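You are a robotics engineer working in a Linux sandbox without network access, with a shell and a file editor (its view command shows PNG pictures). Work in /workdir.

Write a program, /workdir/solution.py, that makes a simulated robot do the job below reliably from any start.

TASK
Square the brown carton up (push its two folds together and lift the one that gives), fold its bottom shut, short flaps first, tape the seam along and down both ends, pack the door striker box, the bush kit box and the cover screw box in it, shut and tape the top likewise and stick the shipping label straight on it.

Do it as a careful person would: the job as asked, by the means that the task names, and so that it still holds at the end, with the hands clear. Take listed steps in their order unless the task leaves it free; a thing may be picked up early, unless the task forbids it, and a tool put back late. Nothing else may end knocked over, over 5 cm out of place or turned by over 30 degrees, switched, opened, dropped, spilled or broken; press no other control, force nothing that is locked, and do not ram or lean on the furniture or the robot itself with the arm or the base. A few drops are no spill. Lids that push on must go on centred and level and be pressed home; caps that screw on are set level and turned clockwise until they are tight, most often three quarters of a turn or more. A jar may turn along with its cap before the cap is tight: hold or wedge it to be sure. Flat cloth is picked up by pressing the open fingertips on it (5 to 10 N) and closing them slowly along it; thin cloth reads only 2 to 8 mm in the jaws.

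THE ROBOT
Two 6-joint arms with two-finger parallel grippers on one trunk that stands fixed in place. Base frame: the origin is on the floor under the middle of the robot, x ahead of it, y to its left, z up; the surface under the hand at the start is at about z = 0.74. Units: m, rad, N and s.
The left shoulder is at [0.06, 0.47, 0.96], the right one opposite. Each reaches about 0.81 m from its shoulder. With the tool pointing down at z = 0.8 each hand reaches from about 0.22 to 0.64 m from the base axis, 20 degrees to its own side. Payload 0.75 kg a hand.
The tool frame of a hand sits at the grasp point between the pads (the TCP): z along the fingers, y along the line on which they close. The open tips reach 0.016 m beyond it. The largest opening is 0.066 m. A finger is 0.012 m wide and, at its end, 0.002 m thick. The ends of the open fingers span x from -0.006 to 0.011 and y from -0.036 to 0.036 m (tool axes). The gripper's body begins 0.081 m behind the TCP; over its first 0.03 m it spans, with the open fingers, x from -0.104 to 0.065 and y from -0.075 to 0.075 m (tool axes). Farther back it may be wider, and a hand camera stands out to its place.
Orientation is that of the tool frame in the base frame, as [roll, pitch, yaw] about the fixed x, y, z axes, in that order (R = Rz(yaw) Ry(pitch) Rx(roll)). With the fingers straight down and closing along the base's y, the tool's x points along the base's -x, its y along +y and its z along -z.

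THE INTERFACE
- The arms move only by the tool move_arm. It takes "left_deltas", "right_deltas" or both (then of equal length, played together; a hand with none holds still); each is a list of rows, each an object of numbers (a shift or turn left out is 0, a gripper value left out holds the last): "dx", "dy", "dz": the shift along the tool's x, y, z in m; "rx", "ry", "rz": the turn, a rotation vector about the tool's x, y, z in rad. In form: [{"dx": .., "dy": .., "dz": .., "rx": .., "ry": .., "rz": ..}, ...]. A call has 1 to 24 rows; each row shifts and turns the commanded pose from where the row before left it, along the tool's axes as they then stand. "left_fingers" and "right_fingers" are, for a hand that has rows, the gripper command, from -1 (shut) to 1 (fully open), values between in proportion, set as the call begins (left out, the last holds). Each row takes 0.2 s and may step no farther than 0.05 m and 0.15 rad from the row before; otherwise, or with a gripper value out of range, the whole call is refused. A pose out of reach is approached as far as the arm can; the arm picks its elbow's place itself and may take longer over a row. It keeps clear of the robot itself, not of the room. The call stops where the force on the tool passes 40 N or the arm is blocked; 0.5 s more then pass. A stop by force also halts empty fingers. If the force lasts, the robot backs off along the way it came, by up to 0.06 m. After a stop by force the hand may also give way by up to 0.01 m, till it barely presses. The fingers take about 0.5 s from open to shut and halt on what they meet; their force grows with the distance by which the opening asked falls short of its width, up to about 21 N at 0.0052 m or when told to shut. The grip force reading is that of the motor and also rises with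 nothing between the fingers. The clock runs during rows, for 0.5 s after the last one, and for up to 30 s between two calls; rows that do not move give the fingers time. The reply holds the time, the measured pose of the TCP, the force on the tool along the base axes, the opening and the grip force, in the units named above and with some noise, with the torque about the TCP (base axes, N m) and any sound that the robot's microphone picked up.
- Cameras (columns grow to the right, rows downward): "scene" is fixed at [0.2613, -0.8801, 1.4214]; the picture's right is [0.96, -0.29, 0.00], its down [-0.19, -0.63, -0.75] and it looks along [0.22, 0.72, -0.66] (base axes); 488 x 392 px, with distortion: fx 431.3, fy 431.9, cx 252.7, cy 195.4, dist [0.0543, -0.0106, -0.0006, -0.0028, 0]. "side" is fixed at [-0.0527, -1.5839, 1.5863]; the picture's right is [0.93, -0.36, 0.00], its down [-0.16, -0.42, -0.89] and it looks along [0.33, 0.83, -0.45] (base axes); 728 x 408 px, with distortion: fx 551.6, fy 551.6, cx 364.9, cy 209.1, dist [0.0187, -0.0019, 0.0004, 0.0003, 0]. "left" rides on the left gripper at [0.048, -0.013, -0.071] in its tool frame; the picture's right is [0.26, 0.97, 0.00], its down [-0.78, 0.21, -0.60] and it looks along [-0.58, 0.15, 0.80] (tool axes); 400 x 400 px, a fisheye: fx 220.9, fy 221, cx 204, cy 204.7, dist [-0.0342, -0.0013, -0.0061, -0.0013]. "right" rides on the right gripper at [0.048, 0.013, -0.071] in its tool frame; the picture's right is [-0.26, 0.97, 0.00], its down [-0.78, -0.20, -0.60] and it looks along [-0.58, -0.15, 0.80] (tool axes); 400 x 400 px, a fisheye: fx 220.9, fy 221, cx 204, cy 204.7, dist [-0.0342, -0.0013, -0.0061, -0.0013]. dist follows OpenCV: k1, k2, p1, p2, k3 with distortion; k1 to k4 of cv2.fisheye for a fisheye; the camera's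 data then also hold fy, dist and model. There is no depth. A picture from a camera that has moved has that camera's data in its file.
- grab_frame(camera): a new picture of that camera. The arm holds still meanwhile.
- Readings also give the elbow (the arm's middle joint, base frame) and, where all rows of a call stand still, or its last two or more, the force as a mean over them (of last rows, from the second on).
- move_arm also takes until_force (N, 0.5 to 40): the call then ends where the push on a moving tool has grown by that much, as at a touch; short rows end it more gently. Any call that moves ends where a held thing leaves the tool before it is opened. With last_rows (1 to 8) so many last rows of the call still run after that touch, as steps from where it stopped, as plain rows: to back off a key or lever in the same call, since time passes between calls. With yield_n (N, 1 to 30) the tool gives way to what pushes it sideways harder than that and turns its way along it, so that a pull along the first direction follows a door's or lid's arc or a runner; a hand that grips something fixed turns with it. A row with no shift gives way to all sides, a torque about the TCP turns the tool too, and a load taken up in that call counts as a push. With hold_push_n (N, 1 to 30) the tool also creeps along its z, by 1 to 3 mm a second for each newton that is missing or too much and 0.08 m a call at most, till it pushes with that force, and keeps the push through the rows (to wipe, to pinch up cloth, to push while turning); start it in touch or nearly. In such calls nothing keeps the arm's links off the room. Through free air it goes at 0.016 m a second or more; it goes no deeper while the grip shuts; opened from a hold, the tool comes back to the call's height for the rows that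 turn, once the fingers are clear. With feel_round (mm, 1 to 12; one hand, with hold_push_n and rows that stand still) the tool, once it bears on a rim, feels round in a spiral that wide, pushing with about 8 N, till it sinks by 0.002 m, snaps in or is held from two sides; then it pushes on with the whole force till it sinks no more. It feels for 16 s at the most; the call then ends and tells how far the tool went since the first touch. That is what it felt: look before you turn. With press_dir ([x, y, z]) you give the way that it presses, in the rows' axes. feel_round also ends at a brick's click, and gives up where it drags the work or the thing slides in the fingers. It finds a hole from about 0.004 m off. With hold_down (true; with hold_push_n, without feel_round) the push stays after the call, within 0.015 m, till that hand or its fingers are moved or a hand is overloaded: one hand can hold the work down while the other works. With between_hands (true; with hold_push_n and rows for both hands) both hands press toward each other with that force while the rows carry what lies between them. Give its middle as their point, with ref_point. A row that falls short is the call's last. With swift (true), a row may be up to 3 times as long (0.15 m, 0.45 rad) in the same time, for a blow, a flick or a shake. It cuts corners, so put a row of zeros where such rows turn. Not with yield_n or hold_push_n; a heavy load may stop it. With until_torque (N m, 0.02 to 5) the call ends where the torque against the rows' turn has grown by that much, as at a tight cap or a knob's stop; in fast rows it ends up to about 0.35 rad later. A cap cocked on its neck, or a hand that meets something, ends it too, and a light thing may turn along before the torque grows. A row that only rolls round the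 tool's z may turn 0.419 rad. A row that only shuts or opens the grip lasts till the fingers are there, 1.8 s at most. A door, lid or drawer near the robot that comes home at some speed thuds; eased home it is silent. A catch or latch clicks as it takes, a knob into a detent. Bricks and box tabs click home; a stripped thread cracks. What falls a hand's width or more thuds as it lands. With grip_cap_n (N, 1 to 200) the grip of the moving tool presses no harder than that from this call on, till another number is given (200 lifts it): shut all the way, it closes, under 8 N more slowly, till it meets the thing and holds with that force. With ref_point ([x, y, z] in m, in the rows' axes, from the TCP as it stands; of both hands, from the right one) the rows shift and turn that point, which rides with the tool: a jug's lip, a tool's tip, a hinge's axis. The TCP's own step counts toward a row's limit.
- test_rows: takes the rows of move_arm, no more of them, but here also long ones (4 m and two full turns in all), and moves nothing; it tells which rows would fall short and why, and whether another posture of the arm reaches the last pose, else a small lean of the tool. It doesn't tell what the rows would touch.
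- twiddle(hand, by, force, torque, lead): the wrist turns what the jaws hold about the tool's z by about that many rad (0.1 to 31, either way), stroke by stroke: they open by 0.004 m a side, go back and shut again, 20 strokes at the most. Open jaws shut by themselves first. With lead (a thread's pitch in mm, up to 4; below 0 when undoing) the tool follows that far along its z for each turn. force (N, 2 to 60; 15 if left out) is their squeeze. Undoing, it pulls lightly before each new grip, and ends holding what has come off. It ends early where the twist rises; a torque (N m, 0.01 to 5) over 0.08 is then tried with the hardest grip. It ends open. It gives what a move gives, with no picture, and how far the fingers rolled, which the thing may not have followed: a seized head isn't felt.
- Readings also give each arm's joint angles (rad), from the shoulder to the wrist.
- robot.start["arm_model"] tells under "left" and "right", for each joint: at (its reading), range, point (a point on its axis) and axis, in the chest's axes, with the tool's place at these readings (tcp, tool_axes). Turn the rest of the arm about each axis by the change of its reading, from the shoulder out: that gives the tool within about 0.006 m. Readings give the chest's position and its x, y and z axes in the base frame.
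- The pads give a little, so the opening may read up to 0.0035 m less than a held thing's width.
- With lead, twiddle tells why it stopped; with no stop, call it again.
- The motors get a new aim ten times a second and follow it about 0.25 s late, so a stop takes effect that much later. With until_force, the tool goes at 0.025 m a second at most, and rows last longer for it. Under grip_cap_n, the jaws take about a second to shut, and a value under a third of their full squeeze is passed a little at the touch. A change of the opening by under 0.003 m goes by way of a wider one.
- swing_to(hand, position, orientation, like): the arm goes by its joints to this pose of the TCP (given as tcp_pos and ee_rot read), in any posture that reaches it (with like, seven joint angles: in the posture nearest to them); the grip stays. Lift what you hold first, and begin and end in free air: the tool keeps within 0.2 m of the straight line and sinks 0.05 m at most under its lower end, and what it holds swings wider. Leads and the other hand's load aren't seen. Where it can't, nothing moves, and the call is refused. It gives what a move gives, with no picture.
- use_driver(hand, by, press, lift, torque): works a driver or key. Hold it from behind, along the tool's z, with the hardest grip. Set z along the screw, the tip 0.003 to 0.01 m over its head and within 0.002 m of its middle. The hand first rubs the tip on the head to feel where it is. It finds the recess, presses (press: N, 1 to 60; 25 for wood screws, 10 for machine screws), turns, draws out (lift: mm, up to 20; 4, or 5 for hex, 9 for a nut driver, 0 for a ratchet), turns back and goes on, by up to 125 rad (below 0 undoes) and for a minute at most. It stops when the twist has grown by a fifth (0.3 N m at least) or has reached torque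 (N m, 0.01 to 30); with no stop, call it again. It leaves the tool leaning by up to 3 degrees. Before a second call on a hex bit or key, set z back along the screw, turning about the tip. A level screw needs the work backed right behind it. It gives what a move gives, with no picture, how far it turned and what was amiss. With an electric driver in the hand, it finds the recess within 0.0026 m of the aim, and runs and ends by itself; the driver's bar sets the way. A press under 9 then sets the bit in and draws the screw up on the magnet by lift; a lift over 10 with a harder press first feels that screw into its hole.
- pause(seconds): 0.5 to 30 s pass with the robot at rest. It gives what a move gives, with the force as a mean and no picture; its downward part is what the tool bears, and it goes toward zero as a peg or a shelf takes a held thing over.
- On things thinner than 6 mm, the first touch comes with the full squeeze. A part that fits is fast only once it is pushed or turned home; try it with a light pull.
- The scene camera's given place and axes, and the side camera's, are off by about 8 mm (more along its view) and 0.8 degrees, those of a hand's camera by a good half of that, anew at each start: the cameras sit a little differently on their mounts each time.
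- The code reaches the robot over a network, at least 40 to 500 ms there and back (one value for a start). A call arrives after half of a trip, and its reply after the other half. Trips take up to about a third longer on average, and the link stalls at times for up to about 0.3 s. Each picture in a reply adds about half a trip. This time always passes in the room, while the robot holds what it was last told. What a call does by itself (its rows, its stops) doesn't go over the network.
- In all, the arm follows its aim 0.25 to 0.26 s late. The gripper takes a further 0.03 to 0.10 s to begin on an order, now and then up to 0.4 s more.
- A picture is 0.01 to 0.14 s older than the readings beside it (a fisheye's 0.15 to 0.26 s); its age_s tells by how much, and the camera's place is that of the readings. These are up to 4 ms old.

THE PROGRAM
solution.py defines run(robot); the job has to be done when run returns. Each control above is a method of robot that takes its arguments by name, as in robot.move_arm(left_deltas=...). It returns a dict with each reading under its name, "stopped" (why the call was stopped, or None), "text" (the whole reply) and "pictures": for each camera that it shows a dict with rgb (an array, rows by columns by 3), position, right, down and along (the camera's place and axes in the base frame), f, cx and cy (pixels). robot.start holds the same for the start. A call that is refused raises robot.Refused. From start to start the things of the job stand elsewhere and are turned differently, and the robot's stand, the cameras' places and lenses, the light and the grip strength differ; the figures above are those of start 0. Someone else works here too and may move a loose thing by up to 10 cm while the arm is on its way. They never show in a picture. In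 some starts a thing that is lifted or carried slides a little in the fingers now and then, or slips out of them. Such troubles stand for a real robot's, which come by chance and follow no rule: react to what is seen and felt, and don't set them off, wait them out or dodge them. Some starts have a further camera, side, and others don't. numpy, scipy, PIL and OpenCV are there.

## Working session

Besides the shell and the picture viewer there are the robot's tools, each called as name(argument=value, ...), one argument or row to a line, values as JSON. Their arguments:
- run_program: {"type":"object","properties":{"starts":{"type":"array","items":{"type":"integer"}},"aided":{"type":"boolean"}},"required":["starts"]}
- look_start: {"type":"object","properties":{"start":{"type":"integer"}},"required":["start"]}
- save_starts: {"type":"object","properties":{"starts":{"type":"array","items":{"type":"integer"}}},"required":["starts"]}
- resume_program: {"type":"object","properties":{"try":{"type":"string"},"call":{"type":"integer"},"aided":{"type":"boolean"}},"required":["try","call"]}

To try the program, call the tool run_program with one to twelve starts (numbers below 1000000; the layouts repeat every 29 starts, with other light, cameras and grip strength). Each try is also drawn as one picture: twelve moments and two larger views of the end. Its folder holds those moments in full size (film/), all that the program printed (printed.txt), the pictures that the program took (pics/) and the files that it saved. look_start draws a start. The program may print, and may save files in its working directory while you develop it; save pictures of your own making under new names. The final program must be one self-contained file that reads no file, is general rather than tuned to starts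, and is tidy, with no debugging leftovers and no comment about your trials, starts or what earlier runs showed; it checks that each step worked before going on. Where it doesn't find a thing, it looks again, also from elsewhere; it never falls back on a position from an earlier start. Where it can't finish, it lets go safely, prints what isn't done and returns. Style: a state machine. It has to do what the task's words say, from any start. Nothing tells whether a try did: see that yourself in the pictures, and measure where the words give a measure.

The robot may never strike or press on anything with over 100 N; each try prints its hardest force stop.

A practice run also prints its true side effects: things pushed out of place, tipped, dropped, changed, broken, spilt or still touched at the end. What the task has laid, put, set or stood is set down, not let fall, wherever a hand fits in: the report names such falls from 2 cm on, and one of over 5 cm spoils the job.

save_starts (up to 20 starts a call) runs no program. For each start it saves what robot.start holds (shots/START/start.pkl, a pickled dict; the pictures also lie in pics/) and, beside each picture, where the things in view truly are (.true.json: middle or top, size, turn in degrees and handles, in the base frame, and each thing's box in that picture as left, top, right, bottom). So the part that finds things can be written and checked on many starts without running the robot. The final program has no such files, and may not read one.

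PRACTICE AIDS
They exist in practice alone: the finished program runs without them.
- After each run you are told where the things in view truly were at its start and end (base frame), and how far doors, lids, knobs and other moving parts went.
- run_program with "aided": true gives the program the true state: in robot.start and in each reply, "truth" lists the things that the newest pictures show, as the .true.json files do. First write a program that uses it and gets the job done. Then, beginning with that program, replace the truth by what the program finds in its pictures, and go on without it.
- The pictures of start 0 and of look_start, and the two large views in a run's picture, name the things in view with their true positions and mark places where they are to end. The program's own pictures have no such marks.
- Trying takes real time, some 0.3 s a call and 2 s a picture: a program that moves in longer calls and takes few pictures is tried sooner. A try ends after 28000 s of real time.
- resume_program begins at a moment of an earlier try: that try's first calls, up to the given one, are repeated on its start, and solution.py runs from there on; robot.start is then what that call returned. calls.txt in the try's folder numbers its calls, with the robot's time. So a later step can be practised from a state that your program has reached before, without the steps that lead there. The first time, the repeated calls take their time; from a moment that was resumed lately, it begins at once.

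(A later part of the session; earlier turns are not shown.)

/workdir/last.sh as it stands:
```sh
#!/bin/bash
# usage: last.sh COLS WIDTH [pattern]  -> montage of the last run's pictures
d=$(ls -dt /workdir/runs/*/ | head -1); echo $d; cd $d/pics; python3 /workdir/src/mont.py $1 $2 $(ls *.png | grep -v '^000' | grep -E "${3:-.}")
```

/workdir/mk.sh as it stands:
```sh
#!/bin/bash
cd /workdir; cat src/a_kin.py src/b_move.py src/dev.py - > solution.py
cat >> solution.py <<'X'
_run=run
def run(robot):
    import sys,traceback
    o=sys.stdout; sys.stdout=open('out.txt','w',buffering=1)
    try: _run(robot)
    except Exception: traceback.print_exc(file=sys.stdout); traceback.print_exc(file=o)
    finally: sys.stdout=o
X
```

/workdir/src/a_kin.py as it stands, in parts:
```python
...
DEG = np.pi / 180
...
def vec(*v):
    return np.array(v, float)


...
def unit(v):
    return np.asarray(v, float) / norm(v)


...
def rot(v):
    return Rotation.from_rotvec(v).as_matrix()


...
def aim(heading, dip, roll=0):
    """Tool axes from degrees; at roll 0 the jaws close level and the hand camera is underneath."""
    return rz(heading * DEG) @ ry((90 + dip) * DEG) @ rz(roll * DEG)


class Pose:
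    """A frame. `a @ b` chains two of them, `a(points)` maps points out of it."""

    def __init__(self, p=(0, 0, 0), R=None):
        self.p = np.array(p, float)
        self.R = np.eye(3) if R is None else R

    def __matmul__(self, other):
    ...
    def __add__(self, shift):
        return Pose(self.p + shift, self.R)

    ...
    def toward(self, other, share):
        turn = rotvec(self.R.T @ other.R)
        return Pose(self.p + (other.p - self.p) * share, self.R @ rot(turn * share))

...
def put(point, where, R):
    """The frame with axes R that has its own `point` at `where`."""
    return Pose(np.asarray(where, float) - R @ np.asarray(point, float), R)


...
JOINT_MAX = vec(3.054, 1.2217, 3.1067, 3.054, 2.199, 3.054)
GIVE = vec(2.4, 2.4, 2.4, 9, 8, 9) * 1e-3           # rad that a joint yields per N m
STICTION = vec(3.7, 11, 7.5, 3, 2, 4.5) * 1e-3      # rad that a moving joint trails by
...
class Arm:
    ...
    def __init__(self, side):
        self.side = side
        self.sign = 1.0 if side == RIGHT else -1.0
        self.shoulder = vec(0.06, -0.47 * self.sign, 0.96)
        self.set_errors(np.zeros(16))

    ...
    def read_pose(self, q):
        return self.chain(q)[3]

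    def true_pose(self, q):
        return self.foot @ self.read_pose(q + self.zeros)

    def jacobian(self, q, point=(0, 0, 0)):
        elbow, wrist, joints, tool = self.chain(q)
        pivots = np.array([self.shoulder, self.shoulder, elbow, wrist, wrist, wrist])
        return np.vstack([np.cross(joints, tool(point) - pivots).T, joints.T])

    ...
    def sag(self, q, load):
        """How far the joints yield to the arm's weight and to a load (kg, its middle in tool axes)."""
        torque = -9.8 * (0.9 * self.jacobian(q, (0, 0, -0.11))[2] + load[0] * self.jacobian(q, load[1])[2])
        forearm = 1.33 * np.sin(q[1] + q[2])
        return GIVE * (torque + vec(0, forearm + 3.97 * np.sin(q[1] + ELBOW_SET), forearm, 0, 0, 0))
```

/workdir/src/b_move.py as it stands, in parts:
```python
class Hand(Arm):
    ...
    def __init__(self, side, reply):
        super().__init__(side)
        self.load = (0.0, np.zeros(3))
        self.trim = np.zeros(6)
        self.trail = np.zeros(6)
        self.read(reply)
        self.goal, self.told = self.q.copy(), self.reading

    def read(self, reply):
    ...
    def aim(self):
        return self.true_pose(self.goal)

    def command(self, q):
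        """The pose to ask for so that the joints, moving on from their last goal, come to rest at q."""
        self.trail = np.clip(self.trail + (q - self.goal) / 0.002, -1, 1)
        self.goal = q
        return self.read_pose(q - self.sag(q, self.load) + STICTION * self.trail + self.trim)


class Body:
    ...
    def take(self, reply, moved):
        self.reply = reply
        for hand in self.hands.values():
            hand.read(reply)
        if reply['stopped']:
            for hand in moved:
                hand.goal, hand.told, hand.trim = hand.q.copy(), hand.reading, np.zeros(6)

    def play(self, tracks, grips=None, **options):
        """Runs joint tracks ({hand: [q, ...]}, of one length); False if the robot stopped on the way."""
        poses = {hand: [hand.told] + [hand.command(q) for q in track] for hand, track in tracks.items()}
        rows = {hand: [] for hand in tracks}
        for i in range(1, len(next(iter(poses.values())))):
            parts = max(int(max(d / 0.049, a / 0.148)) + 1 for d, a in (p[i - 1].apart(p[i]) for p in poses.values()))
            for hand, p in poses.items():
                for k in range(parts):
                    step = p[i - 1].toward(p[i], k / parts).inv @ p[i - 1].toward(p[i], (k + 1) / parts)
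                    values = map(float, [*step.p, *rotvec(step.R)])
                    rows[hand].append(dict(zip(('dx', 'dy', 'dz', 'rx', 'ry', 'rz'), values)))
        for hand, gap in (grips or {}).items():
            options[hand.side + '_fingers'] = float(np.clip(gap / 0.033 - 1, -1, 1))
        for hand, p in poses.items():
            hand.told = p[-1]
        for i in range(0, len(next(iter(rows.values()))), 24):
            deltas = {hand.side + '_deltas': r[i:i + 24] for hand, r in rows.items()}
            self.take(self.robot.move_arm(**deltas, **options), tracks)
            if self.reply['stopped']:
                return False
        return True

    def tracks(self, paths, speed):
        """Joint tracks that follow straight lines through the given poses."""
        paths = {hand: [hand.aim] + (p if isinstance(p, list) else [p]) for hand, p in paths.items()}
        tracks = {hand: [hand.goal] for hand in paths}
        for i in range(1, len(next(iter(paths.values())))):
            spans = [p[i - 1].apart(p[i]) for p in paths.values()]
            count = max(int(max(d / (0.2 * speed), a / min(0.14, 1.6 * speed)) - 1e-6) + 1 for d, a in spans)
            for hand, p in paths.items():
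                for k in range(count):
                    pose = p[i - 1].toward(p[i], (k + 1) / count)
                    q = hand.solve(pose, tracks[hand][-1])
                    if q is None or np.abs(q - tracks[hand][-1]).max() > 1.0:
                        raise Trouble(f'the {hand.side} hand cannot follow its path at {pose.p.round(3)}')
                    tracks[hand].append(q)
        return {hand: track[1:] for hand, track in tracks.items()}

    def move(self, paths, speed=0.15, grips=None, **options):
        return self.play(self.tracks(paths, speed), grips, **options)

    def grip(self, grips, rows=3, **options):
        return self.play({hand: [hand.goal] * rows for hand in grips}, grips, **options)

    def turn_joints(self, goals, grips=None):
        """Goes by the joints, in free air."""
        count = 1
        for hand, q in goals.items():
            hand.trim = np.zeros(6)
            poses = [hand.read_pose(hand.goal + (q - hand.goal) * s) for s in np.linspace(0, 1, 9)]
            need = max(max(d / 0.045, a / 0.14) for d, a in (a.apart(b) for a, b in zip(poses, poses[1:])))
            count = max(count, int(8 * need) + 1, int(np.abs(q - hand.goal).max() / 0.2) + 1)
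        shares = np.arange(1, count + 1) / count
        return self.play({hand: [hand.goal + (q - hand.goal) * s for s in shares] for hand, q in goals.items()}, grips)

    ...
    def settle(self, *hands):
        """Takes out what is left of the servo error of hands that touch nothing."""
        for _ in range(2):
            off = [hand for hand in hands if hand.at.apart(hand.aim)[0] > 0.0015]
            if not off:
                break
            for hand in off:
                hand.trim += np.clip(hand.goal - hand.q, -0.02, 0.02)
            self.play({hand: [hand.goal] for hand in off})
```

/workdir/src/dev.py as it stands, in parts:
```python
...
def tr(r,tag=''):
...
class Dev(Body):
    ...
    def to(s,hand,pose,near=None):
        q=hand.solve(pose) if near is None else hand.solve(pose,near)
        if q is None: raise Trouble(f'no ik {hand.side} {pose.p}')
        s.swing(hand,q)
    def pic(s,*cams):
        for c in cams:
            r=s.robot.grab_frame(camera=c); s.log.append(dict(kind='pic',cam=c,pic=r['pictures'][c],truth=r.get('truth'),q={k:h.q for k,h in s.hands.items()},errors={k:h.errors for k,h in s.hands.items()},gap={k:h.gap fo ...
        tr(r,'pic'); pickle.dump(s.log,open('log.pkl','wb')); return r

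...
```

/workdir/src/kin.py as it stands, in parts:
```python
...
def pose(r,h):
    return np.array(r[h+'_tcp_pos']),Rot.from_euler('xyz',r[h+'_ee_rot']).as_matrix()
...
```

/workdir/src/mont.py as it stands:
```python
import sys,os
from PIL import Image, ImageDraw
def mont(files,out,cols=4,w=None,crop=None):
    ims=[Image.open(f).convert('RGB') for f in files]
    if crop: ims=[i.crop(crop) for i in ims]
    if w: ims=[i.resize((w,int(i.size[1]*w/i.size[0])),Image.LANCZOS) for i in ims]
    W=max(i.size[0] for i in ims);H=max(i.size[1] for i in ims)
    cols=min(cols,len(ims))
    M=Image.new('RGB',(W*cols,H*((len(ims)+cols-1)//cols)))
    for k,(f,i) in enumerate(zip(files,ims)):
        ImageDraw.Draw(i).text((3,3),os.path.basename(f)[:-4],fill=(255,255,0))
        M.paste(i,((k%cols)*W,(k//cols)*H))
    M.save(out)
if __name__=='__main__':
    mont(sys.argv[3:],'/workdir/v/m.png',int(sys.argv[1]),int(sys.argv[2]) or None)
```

```bash
cd /workdir; ./last.sh 3 440; cat $(ls -dt runs/*/ | head -1)/out.txt | sed 's/gun.*//'
```

```text
/workdir/runs/009_start13/
l 3.5 r3 [0.44  0.008 0.864] e [-0. -1.  1.] [ 0. -0.  0.] F [-5.  4.  2.] g65.9 
r 5.7 r4 [ 0.44  -0.412  0.865] e [-0. -0. -1.] [0. 0. 0.] F [-0.  0.  2.] g65.9 
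l 7.8 r7 [0.44  0.003 0.755] e [1. 0. 2.] [-0.  0.  0.] F [-4.  4.  2.] g0.0 
r 7.8 r7 [ 0.44  -0.402  0.764] e [-1. -1. -1.] [ 0.  0. -0.] F [-0. -1.  2.] g0.0 
l 8.6 r8 [ 0.44  -0.004  0.755] e [1. 0. 1.] [-0. -0.  0.] F [-3.  3.  1.] g0.0 
r 8.6 r8 [ 0.44  -0.395  0.763] e [-1. -1. -0.] [-0.  0.  0.] F [-2. -1.  2.] g0.0 
   T  carton [0.44, -0.125, 0.742] y-90 t0 lw=2 rw=2 
l 9.6 r9 [ 0.43  -0.016  0.755] e [11. 12. -1.] [ 0. -0.  1.] F [-6. 11.  4.] g0.0 
r 9.6 r9 [ 0.436 -0.377  0.763] e [  3. -14.  -1.] [-0. -0. -2.] F [ 4. -8.  0.] g0.0 
   T  carton [0.441, -0.123, 0.742] y-90 t0 lw=2 rw=2 
l 10.6 r11 [ 0.43  -0.017  0.755] e [12. 12. -1.] [ 1. -0.  1.] F [5. 1. 1.] g0.0 
r 10.6 r11 [ 0.436 -0.375  0.774] e [  3. -16.  -2.] [-1. -1. -1.] F [ 4. -7. -3.] g0.0 
   T  carton [0.441, -0.123, 0.744] y-90 t1 lw=2.5 rw=2.5 
l 11.6 r12 [ 0.432 -0.014  0.755] e [10. 10. -0.] [1. 0. 1.] F [5. 0. 1.] g0.0 
r 11.6 r12 [ 0.436 -0.378  0.784] e [  1. -13.  -2.] [-1.  0. -1.] F [-1. -6. -2.] g0.0 
   T  carton [0.441, -0.123, 0.747] y-90 t3 lw=2.7 rw=2.7 
l 12.7 r14 [ 0.434 -0.01   0.754] e [ 8.  8. -1.] [ 0. -0.  1.] F [ 5. -2. -0.] g0.0 
r 12.7 r14 [ 0.437 -0.38   0.797] e [  2. -10.  -1.] [-1. -0. -1.] F [-0. -4. -3.] g0.0 
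   T  carton [0.441, -0.122, 0.751] y-90 t5 lw=2.7 rw=2.7 
l 13.8 r15 [ 0.436 -0.007  0.754] e [ 6.  6. -0.] [ 0. -0.  1.] F [ 4. -0. -0.] g0.0 
r 13.8 r15 [ 0.438 -0.379  0.814] e [ 2. -9. -1.] [-1. -0. -1.] F [-1. -4.  0.] g0.0 
   T  carton [0.441, -0.121, 0.756] y-90 t8 lw=2.7 rw=2.7 
Traceback (most recent call last):
  File "solution.py", line 395, in run
    try: _run(robot)
         ~~~~^^^^^^^
  File "solution.py", line 383, in run
    b.move(st(a,f),0.05); tr(b.reply)
    ~~~~~~^^^^^^^^^^^^^^
  File "solution.py", line 278, in move
    return self.play(self.tracks(paths, speed), grips, **options)
                     ~~~~~~~~~~~^^^^^^^^^^^^^^
  File "solution.py", line 273, in tracks
    raise Trouble(f'the {hand.side} hand cannot follow its path at {pose.p.round(3)}')
<run_path>.Trouble: the left hand cannot follow its path at [ 0.436 -0.006  0.754]Traceback (most recent call last):
  File "/workdir/src/mont.py", line 15, in <module>
    mont(sys.argv[3:],'/workdir/v/m.png',int(sys.argv[1]),int(sys.argv[2]) or None)
    ~~~~^^^^^^^^^^^^^^^^^^^^^^^^^^^^^^^^^^^^^^^^^^^^^^^^^^^^^^^^^^^^^^^^^^^^^^^^^^^
  File "/workdir/src/mont.py", line 7, in mont
    W=max(i.size[0] for i in ims);H=max(i.size[1] for i in ims)
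ValueError: max() iterable argument is empty
```

View /workdir/v/m.png

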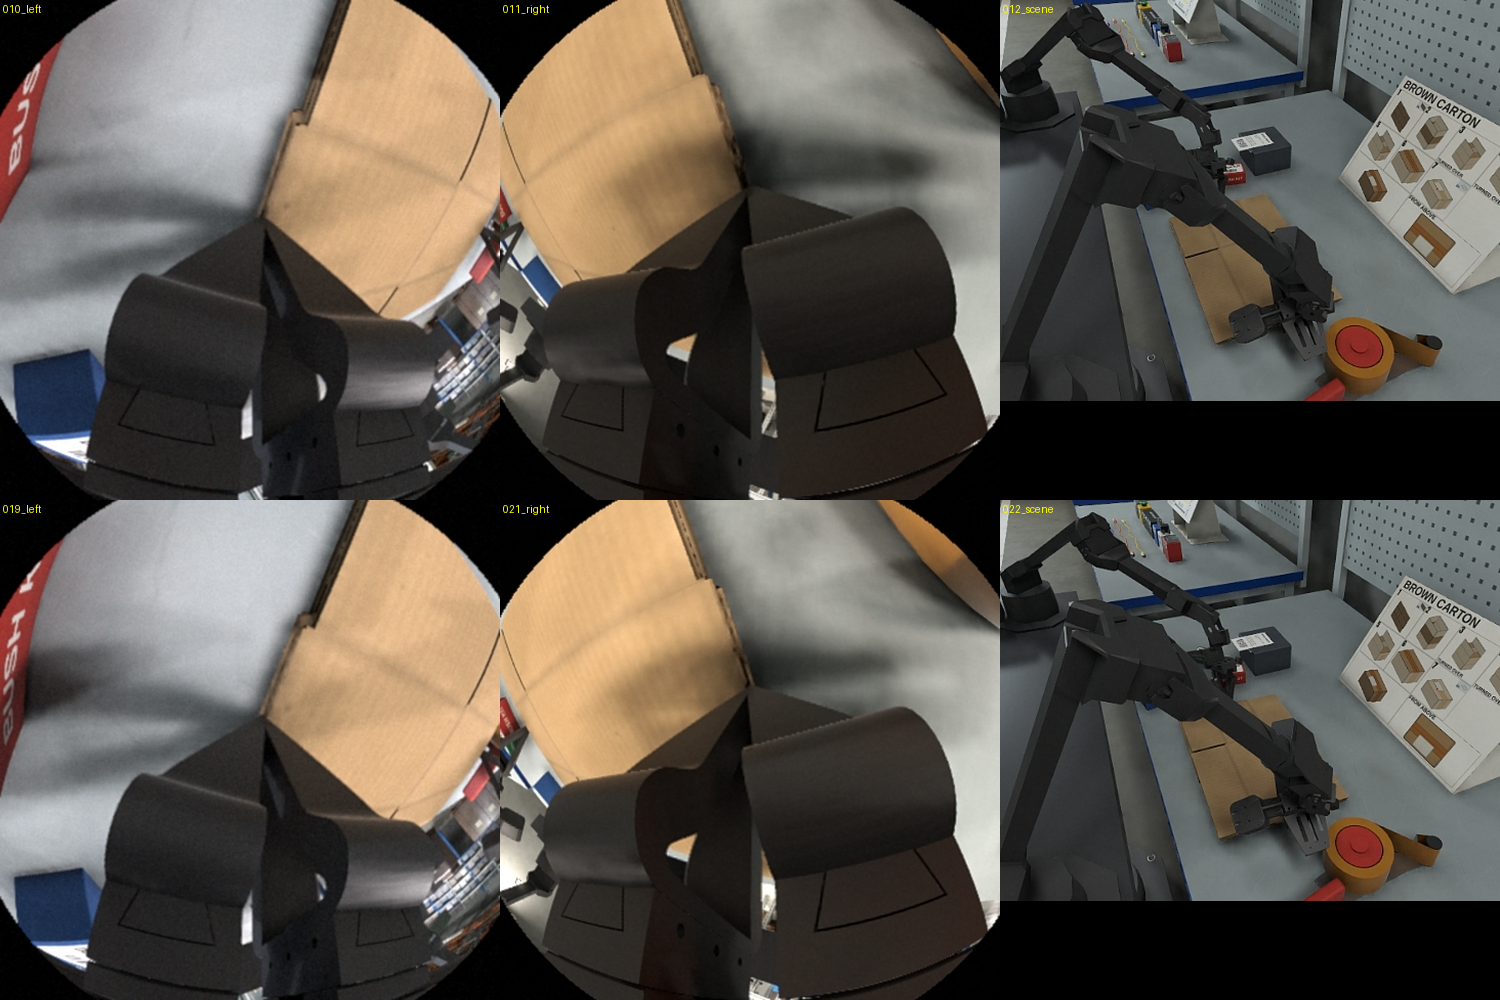

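```bash
cd /workdir; python3 - <<'E'
s=open('src/a_kin.py').read()
s=s.replace("GIVE = vec(2.4, 2.4, 2.4, 9, 8, 9) * 1e-3 ","GIVE = vec(10, 2.4, 2.4, 9, 8, 9) * 1e-3  ")
s=s.replace("""    def __init__(self, p=(0, 0, 0), R=None):
        self.p = np.array(p, float)
        self.R = np.eye(3) if R is None else R
""","""    def __init__(self, p=(0, 0, 0), R=None, push=(0, 0, 0)):
        self.p = np.array(p, float)
        self.R = np.eye(3) if R is None else R
        self.push = np.array(push, float)

    def pushing(self, force):
        \"\"\"The same pose, for a tool that is to bear on something with this force.\"\"\"
        return Pose(self.p, self.R, force)
""")
s=s.replace("return Pose(self.p + shift, self.R)","return Pose(self.p + shift, self.R, self.push)")
s=s.replace("self.R @ rot(turn * share))","self.R @ rot(turn * share),\n                    self.push + (other.push - self.push) * share)")
open('src/a_kin.py','w').write(s)
s=open('src/b_move.py').read()
s=s.replace("        self.trail = np.zeros(6)\n","        self.trail = np.zeros(6)\n        self.push = np.zeros(3)\n")
s=s.replace("return self.true_pose(self.goal)","return self.true_pose(self.goal).pushing(self.push)")
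s=s.replace("def command(self, q):","def command(self, q, push=np.zeros(3)):")
s=s.replace("""        self.goal = q
        return self.read_pose(q - self.sag(q, self.load) + STICTION * self.trail + self.trim)""","""        self.goal, self.push = q, push
        bearing = GIVE * (push @ self.jacobian(q, self.bears_at)[:3])
        return self.read_pose(q - self.sag(q, self.load) + bearing + STICTION * self.trail + self.trim)""")
s=s.replace("        self.trim = np.zeros(6)\n        self.trail","        self.bears_at = vec(0, 0, 0.016)\n        self.trim = np.zeros(6)\n        self.trail")
s=s.replace("hand.goal, hand.told, hand.trim = hand.q.copy(), hand.reading, np.zeros(6)","hand.goal, hand.told = hand.q.copy(), hand.reading\n                hand.trim, hand.push = np.zeros(6), np.zeros(3)")
s=s.replace("({hand: [q, ...]}","({hand: [(q, push), ...]}").replace("[hand.command(q) for q in track]","[hand.command(*step) for step in track]")
s=s.replace("tracks = {hand: [hand.goal] for hand in paths}","tracks = {hand: [(hand.goal, hand.push)] for hand in paths}").replace("tracks[hand][-1])","tracks[hand][-1][0])").replace("tracks[hand].append(q)","tracks[hand].append((q, pose.push))")
s=s.replace("[hand.goal] * rows","[(hand.goal, hand.push)] * rows").replace("{hand: [hand.goal] for hand in off}","{hand: [(hand.goal, hand.push)] for hand in off}")
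s=s.replace("[hand.goal + (q - hand.goal) * s for s in shares]","[(hand.goal + (q - hand.goal) * s,) for s in shares]")
open('src/b_move.py','w').write(s)
E
./mk.sh <<'E'
def run(robot):
    b=Dev(robot,13); L,R=b.left,b.right
    RL=aim(-90,62,-90); RR=aim(90,65,90)
    tip=vec(0,0,0.016)
    b.to(L,put(tip,[0.44,0.0,0.85],RL)); b.to(R,put(tip,[0.44,-0.405,0.85],RR)); print(L.q,R.q)
    b.move({L:put(tip,[0.44,-0.005,0.741],RL),R:put(tip,[0.44,-0.395,0.749],RR)},0.08,grips={L:0,R:0})
    def st(a,f):
        k=min(1,a/50); pl=vec(0.44,-0.012+0.002*k,0.741); pr=vec(0.44,-0.235,0.7437)+(0.153+0.001*k)*vec(0,-np.cos(a*DEG),np.sin(a*DEG)); d=unit(pr-pl)
        return {L:put(tip,pl,aim(-90,62-16*k,-90)).pushing(f*d),R:put(tip,pr,aim(90,65-a*0.3,90)).pushing(-f*d)}
    for a,f in [(2,0),(2,18),(6,18),(10,18),(15,14),(22,10),(30,8),(45,6),(60,5),(75,4),(90,3)]:
        b.move(st(a,f),0.05); tr(b.reply)
        if a in(45,90): b.pic('side','scene','right')
    top=R.aim.pushing((0,0,0))
    for over in [0,0.025]:
        if over: b.move({R:[top+vec(0,-0.11,-0.03),top+vec(0,0,-0.03),top+vec(0,over,-0.03)]},0.05); tr(b.reply,'over')
        b.move({R:[top+vec(0,-0.11,0)]},0.05); tr(b.reply,'rel')
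        tr(robot.pause(seconds=3),'3s')
    b.pic('side','scene','right')
E
```

```text
(no output)
```

run_program(
  starts=[13],
  aided=true,
)

```text
start 13: the program ran to its end; ended at 37 s after 28 calls; force stops 0; side effects: sp carton left is still touched; picture: runs/010_start13/film.png
truly, at the start (base frame, m): brown carton middle [0.44, -0.125, 0.742], turned -90.0 degrees; door striker box middle [0.323, 0.072, 0.761], turned -169.0 degrees; brown carton inside top [0.395, -0.125, 0.818], turned -90.0 degrees; bush kit box middle [0.507, 0.082, 0.758], turned -10.0 degrees; cover screw box middle [0.472, 0.201, 0.755], turned -42.0 degrees; shipping label middle [0.588, 0.13, 0.815], turned -90.0 degrees; brown carton left bottom flap middle [0.355, -0.09, 0.748], turned to 0.0 degrees (shut 90.0, open 0.0); brown carton front bottom flap middle [0.351, -0.125, 0.742], turned to 0.0 degrees (shut 90.0, open 0.0); brown carton left wall middle [0.44, -0.09, 0.748], turned to 2.0 degrees (shut 90.0, open 0.0); brown carton back bottom flap middle [0.351, -0.275, 0.751], turned to 0.0 degrees (shut 90.0, open 0.0); brown carton back wall middle [0.44, -0.275, 0.751], turned to 178.0 degrees (shut 90.0, open 0.0); brown carton right bottom flap middle [0.355, -0.31, 0.744], turned to -0.0 degrees (shut 90.0, open 0.0); brown carton left top flap middle [0.525, -0.09, 0.748], turned to 0.0 degrees (shut 90.0, open 0.0); brown carton right wall middle [0.44, -0.31, 0.744], turned to 2.0 degrees (shut 90.0, open 0.0); brown carton front top flap middle [0.529, -0.125, 0.742], turned to 0.0 degrees (shut 90.0, open 0.0); brown carton back top flap middle [0.529, -0.275, 0.751], turned to 0.0 degrees (shut 90.0, open 0.0)
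truly, at the end (base frame, m): brown carton middle [0.439, -0.124, 0.742], turned -89.0 degrees; door striker box middle [0.323, 0.072, 0.761], turned -169.0 degrees; brown carton inside top [0.395, -0.125, 0.819], turned -89.0 degrees; bush kit box middle [0.507, 0.082, 0.758], turned -10.0 degrees; cover screw box middle [0.472, 0.201, 0.755], turned -42.0 degrees; shipping label middle [0.588, 0.13, 0.815], turned -90.0 degrees; brown carton left wall middle [0.438, -0.076, 0.786], turned to 32.5 degrees (shut 90.0, open 0.0); brown carton left top flap middle [0.523, -0.075, 0.786], turned to 0.0 degrees (shut 90.0, open 0.0); brown carton left bottom flap middle [0.353, -0.078, 0.786], turned to 0.0 degrees (shut 90.0, open 0.0); brown carton back wall middle [0.441, -0.25, 0.826], turned to 147.5 degrees (shut 90.0, open 0.0); brown carton right wall middle [0.442, -0.298, 0.782], turned to 32.5 degrees (shut 90.0, open 0.0); brown carton front top flap middle [0.528, -0.122, 0.742], turned to 0.2 degrees (shut 90.0, open 0.0); brown carton front bottom flap middle [0.35, -0.125, 0.742], turned to 0.0 degrees (shut 90.0, open 0.0); brown carton back bottom flap middle [0.353, -0.252, 0.826], turned to 0.0 degrees (shut 90.0, open 0.0); brown carton right bottom flap middle [0.357, -0.299, 0.782], turned to -0.0 degrees (shut 90.0, open 0.0); brown carton back top flap middle [0.53, -0.249, 0.826], turned to 0.0 degrees (shut 90.0, open 0.0)
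truly, parts that move: brown carton left bottom flap turns from 90 (shut) to 0 (open) degrees: 0 at the start, 0 to 0 on the way, 0 at the end; brown carton front bottom flap turns from 90 (shut) to 0 (open) degrees: 0 at the start, 0 to 0 on the way, 0 at the end; brown carton left wall turns from 90 (shut) to 0 (open) degrees: 2 at the start, 2 to 90.1 on the way, 32.5 at the end; brown carton back bottom flap turns from 90 (shut) to 0 (open) degrees: 0 at the start, 0 to 0 on the way, 0 at the end; brown carton back wall turns from 90 (shut) to 0 (open) degrees: 178 at the start, 89.9 to 178 on the way, 147.5 at the end; brown carton right bottom flap turns from 90 (shut) to 0 (open) degrees: -0 at the start, -0 to -0 on the way, -0 at the end; brown carton left top flap turns from 90 (shut) to 0 (open) degrees: 0 at the start, 0 to 0 on the way, 0 at the end; brown carton right wall turns from 90 (shut) to 0 (open) degrees: 2 at the start, 2 to 90.1 on the way, 32.5 at the end
```

```bash
cd /workdir; ./last.sh 3 440; cat $(ls -dt runs/*/ | head -1)/out.txt | sed 's/gun.*//'
```

```text
/workdir/runs/010_start13/
l 1.7 r1 [0.44  0.008 0.864] e [1. 1. 1.] [ 0.  0. -0.] F [-5.  5.  2.] g65.9 
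r 3.6 r3 [ 0.44  -0.412  0.865] e [-0.  0. -1.] [-0.  0.  0.] F [1. 1. 2.] g65.9 
[0.7708601  0.70872703 1.21279083 0.47100406 0.86392595 0.506     ] [-0.07822958  0.28527392  1.95873568  0.55215131  0.97488097 -0.367     ]
l 5.7 r5 [0.44  0.003 0.755] e [ 2. -1.  3.] [-0. -0.  0.] F [-3.  3.  2.] g0.0 
r 5.7 r5 [ 0.44  -0.402  0.764] e [-3. -1. -2.] [ 0.  1. -0.] F [-2.  0.  1.] g0.0 
l 6.5 r7 [ 0.44  -0.004  0.755] e [ 1. -0.  1.] [-0. -0.  0.] F [-4.  6.  2.] g0.0 
r 6.5 r7 [ 0.44  -0.395  0.763] e [-1. -1. -1.] [-0.  0.  0.] F [-0. -1.  2.] g0.0 
   T  carton [0.44, -0.125, 0.742] y-90 t0 lw=2 rw=2 
l 7.3 r8 [ 0.44  -0.004  0.755] e [-2. -2.  1.] [ 0. -0. -0.] F [-1. 14.  3.] g0.0 
r 7.3 r8 [ 0.44  -0.395  0.763] e [-2.  2. -1.] [-0.  0.  1.] F [  1. -13.   2.] g0.0 
   T  carton [0.439, -0.125, 0.742] y-90 t0 lw=2 rw=2 
l 8.3 r10 [ 0.44  -0.004  0.755] e [-3. -2.  0.] [ 0. -0. -0.] F [6. 8. 1.] g0.0 
r 8.3 r10 [ 0.44  -0.394  0.774] e [-2.  3. -1.] [-0. -0.  1.] F [  4. -14.  -2.] g0.0 
   T  carton [0.438, -0.125, 0.742] y-90 t0 lw=5.7 rw=5.7 
l 9.3 r12 [ 0.44  -0.003  0.755] e [-3. -2.  0.] [ 0. -0. -1.] F [ 6.  7. -2.] g0.0 
r 9.3 r12 [ 0.44  -0.393  0.784] e [-3.  3. -2.] [-0.  0.  1.] F [  4. -12.  -2.] g0.0 
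   T  carton [0.437, -0.124, 0.742] y-90 t0 lw=9.4 rw=9.3 
l 10.3 r14 [ 0.44  -0.003  0.754] e [-3. -2. -0.] [ 0. -0. -1.] F [ 6.  4. -1.] g0.0 
r 10.3 r14 [ 0.44  -0.391  0.797] e [-3.  3. -1.] [-0.  0.  1.] F [ 1. -9. -2.] g0.0 
   T  carton [0.437, -0.124, 0.742] y-90 t0 lw=14.5 rw=14.5 
l 11.3 r15 [ 0.44  -0.002  0.754] e [-3. -2. -0.] [ 0. -0. -0.] F [ 5.  1. -2.] g0.0 
r 11.3 r15 [ 0.44  -0.386  0.815] e [-2. -0. -2.] [-0.  0.  1.] F [-1. -7. -2.] g0.0 
   T  carton [0.438, -0.124, 0.746] y-90 t2 lw=15.3 rw=15.3 
l 12.7 r18 [ 0.44  -0.001  0.754] e [-2. -1. -0.] [ 0.  0. -0.] F [ 4.  2. -2.] g0.0 
r 12.7 r18 [ 0.44  -0.377  0.834] e [-1. -3. -1.] [-0.  0.  0.] F [-0. -8. -2.] g0.0 
   T  carton [0.439, -0.122, 0.75] y-90 t4 lw=18.6 rw=18.6
l 14.1 r20 [0.44  0.001 0.753] e [-1. -1. -1.] [ 0. -0. -0.] F [ 5. -0. -3.] g0.0 
r 14.1 r20 [ 0.44  -0.354  0.865] e [-0. -0. -1.] [-0.  0.  0.] F [-0. -4. -2.] g0.0 
   T  carton [0.439, -0.124, 0.744] y-90 t1 lw=41.8 rw=41.8
   T pic carton [0.439, -0.124, 0.744] y-89 t1 lw=42.2 rw=42.2
l 16.0 r25 [0.44  0.001 0.753] e [-4. -3.  0.] [ 0.  0. -0.] F [ 2.  0. -2.] g0.0 
r 16.0 r25 [ 0.44  -0.323  0.889] e [-1. -0. -1.] [-0.  0.  0.] F [-0. -3. -1.] g0.0 
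   T  carton [0.437, -0.125, 0.743] y-89 t0 lw=59.7 rw=59.7
l 17.4 r26 [0.44  0.001 0.753] e [-3. -1. -1.] [ 0.  0. -1.] F [-0.  1. -2.] g0.0 
r 17.4 r26 [ 0.44  -0.287  0.903] e [-1. -0.  0.] [-0.  0. -0.] F [-0. -2. -1.] g0.0 
   T  carton [0.438, -0.124, 0.744] y-89 t0 lw=74.3 rw=74.3
l 18.8 r28 [0.44  0.001 0.753] e [-2.  0. -1.] [ 0.  0. -1.] F [ 1.  1. -1.] g0.0 
r 18.8 r28 [ 0.44  -0.248  0.908] e [-1. -1. -2.] [-0.  0.  0.] F [-4. -2.  1.] g0.0 
   T  carton [0.439, -0.123, 0.743] y-89 t1 lw=90 rw=90
   T pic carton [0.439, -0.123, 0.743] y-89 t1 lw=90.1 rw=90.1
r 22.1 r33 [ 0.44  -0.358  0.908] e [-1. -0. -2.] [-0.  0.  0.] F [-4.  2.  0.] g0.0 
   T rel carton [0.439, -0.124, 0.742] y-89 t0 lw=32.5 rw=32.5
   T 3s carton [0.439, -0.124, 0.742] y-89 t0 lw=32.5 rw=32.5
r 29.7 r39 [ 0.44  -0.223  0.878] e [-0. -0. -1.] [-0. -0.  0.] F [-3. -2.  2.] g0.0 
   T over carton [0.439, -0.124, 0.742] y-89 t0 lw=32.5 rw=32.5
r 33.1 r42 [ 0.44  -0.358  0.908] e [-1.  0. -1.] [ 0.  0. -0.] F [-0.  0. -3.] g0.0 
   T rel carton [0.439, -0.124, 0.742] y-89 t0 lw=32.5 rw=32.5
   T 3s carton [0.439, -0.124, 0.742] y-89 t0 lw=32.5 rw=32.5
   T pic carton [0.439, -0.124, 0.742] y-89 t0 lw=32.5 rw=32.5
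```

```bash
cd /workdir; ls; wc -l src/*.py; cat src/a_kin.py
```

```text
cal.pkl
last.sh
mk.sh
pics
runs
shots
solution.py
src
start0
v
  191 src/a_kin.py
  135 src/b_move.py
   34 src/base0.py
   49 src/bot0.py
   35 src/cam0.py
   56 src/dev.py
   32 src/fitcal.py
   52 src/kin.py
   87 src/lib0.py
   15 src/mont.py
   63 src/pnp.py
  749 total
import cv2
import numpy as np
from scipy.optimize import least_squares
from scipy.spatial.transform import Rotation

LEFT, RIGHT = HANDS = ('left', 'right')
X, Y, Z = np.eye(3)
DEG = np.pi / 180
BENCH = 0.74


class Trouble(Exception):
    """A step did not come out as it has to."""


# ---------------------------------------------------------------- geometry

def vec(*v):
    return np.array(v, float)


def norm(v):
    return float(np.linalg.norm(v))


def unit(v):
    return np.asarray(v, float) / norm(v)


def wrap(a, period=2 * np.pi):
    return (a + period / 2) % period - period / 2


def rot(v):
    return Rotation.from_rotvec(v).as_matrix()


def rotvec(R):
    return Rotation.from_matrix(R).as_rotvec()


def rx(a):
    c, s = np.cos(a), np.sin(a)
    return np.array([[1, 0, 0], [0, c, -s], [0, s, c]])


def ry(a):
    c, s = np.cos(a), np.sin(a)
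    return np.array([[c, 0, s], [0, 1, 0], [-s, 0, c]])


def rz(a):
    c, s = np.cos(a), np.sin(a)
    return np.array([[c, -s, 0], [s, c, 0], [0, 0, 1]])


def axes(z, x=None, y=None):
    """The rotation with this z whose x (or y) is nearest to the one given."""
    z = unit(z)
    y = unit(np.cross(z, x if y is None else np.cross(y, z)))
    return np.stack([np.cross(y, z), y, z], 1)


def aim(heading, dip, roll=0):
    """Tool axes from degrees; at roll 0 the jaws close level and the hand camera is underneath."""
    return rz(heading * DEG) @ ry((90 + dip) * DEG) @ rz(roll * DEG)


class Pose:
    """A frame. `a @ b` chains two of them, `a(points)` maps points out of it."""

    def __init__(self, p=(0, 0, 0), R=None, push=(0, 0, 0)):
        self.p = np.array(p, float)
        self.R = np.eye(3) if R is None else R
        self.push = np.array(push, float)

    def pushing(self, force):
        """The same pose, for a tool that is to bear on something with this force."""
        return Pose(self.p, self.R, force)

    def __matmul__(self, other):
        return Pose(self.p + self.R @ other.p, self.R @ other.R)

    def __call__(self, *points):
        return np.asarray(points[0] if len(points) == 1 else points, float) @ self.R.T + self.p

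    def __add__(self, shift):
        return Pose(self.p + shift, self.R, self.push)

    @property
    def inv(self):
        return Pose(-self.R.T @ self.p, self.R.T)

    @property
    def yaw(self):
        return float(np.arctan2(self.R[1, 0], self.R[0, 0]))

    def toward(self, other, share):
        turn = rotvec(self.R.T @ other.R)
        return Pose(self.p + (other.p - self.p) * share, self.R @ rot(turn * share),
                    self.push + (other.push - self.push) * share)

    def apart(self, other):
        return norm(self.p - other.p), norm(rotvec(self.R.T @ other.R))


def put(point, where, R):
    """The frame with axes R that has its own `point` at `where`."""
    return Pose(np.asarray(where, float) - R @ np.asarray(point, float), R)


def on_bench(x, y, yaw):
    return Pose((x, y, BENCH), rz(yaw))


# ---------------------------------------------------------------- arms

UPPER_ARM, ELBOW_SET, FOREARM, HAND = 0.30585, 0.19596, 0.3, 0.1998
JOINT_MIN = vec(-3.054, -1.815, 0.035, -3.054, -1.8326, -3.054)
JOINT_MAX = vec(3.054, 1.2217, 3.1067, 3.054, 2.199, 3.054)
GIVE = vec(10, 2.4, 2.4, 9, 8, 9) * 1e-3            # rad that a joint yields per N m
STICTION = vec(3.7, 11, 7.5, 3, 2, 4.5) * 1e-3      # rad that a moving joint trails by
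LENS = {LEFT: Pose((0.048, -0.0128, -0.0705), rot([-0.5438, -0.4187, 1.2638])),
        RIGHT: Pose((0.048, 0.0128, -0.0705), rot([-0.4482, -0.5825, 1.7582]))}


class Arm:
    """Kinematics of one arm. `errors` holds 6 joint zeros, the shift (3) and lean (2) of its
    foot and the shift (3) and lean (2) of its camera; with them, poses are true ones."""

    def __init__(self, side):
        self.side = side
        self.sign = 1.0 if side == RIGHT else -1.0
        self.shoulder = vec(0.06, -0.47 * self.sign, 0.96)
        self.set_errors(np.zeros(16))

    def set_errors(self, e):
        self.errors = e.copy()
        self.zeros = e[:6].copy()
        self.foot = put(self.shoulder, self.shoulder + e[6:9], rx(e[9]) @ ry(e[10]))
        self.lens = Pose(LENS[self.side].p + e[11:14], rx(e[14]) @ ry(e[15]) @ LENS[self.side].R)

    def chain(self, q):
        """Elbow, wrist, the six joint axes and the tool, as the motors reckon them."""
        base = rz(self.sign * q[0])
        elbow = self.shoulder + base @ ry(q[1] + ELBOW_SET)[:, 2] * UPPER_ARM
        fore = base @ ry(q[1] + q[2]) @ rz(self.sign * q[3])
        wrist = elbow + fore[:, 2] * FOREARM
        R = fore @ ry(q[4]) @ rz(self.sign * q[5])
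        s = self.sign
        joints = np.array([s * Z, base[:, 1], base[:, 1], s * fore[:, 2], fore[:, 1], s * R[:, 2]])
        return elbow, wrist, joints, Pose(wrist + R[:, 2] * HAND, R)

    def read_pose(self, q):
        return self.chain(q)[3]

    def true_pose(self, q):
        return self.foot @ self.read_pose(q + self.zeros)

    def jacobian(self, q, point=(0, 0, 0)):
        elbow, wrist, joints, tool = self.chain(q)
        pivots = np.array([self.shoulder, self.shoulder, elbow, wrist, wrist, wrist])
        return np.vstack([np.cross(joints, tool(point) - pivots).T, joints.T])

    def postures(self, pose):
        """Both wrist postures for a pose as the motors reckon it."""
        d = pose.p - pose.R[:, 2] * HAND - self.shoulder
        c = (d @ d - UPPER_ARM ** 2 - FOREARM ** 2) / (2 * UPPER_ARM * FOREARM)
        if abs(c) > 1:
            return []
        bend, heading = np.arccos(c), np.arctan2(d[1], d[0])
        lean = np.arctan2(np.hypot(d[0], d[1]), d[2]) - np.arctan2(FOREARM * np.sin(bend), UPPER_ARM + FOREARM * c)
        M, s = (rz(heading) @ ry(lean + bend)).T @ pose.R, self.sign
        return [vec(s * heading, lean - ELBOW_SET, bend + ELBOW_SET, s * np.arctan2(k * M[1, 2], k * M[0, 2]),
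                    k * np.arccos(np.clip(M[2, 2], -1, 1)), s * np.arctan2(k * M[2, 1], -k * M[2, 0]))
                for k in (1, -1)]

    def solutions(self, pose):
        """Joint readings that give a true pose, clear of the joints' ends and of full stretch."""
        found = [q - self.zeros for q in self.postures(self.foot.inv @ pose)]
        return [q for q in found if (q > JOINT_MIN + 0.05).all() and (q < JOINT_MAX - 0.05).all() and q[2] > 0.42]

    def solve(self, pose, near=vec(0, 0, 1.5, 0, 1.5, 0)):
        return min(self.solutions(pose), key=lambda q: np.abs(q - near).sum(), default=None)

    def sag(self, q, load):
        """How far the joints yield to the arm's weight and to a load (kg, its middle in tool axes)."""
        torque = -9.8 * (0.9 * self.jacobian(q, (0, 0, -0.11))[2] + load[0] * self.jacobian(q, load[1])[2])
        forearm = 1.33 * np.sin(q[1] + q[2])
        return GIVE * (torque + vec(0, forearm + 3.97 * np.sin(q[1] + ELBOW_SET), forearm, 0, 0, 0))
```

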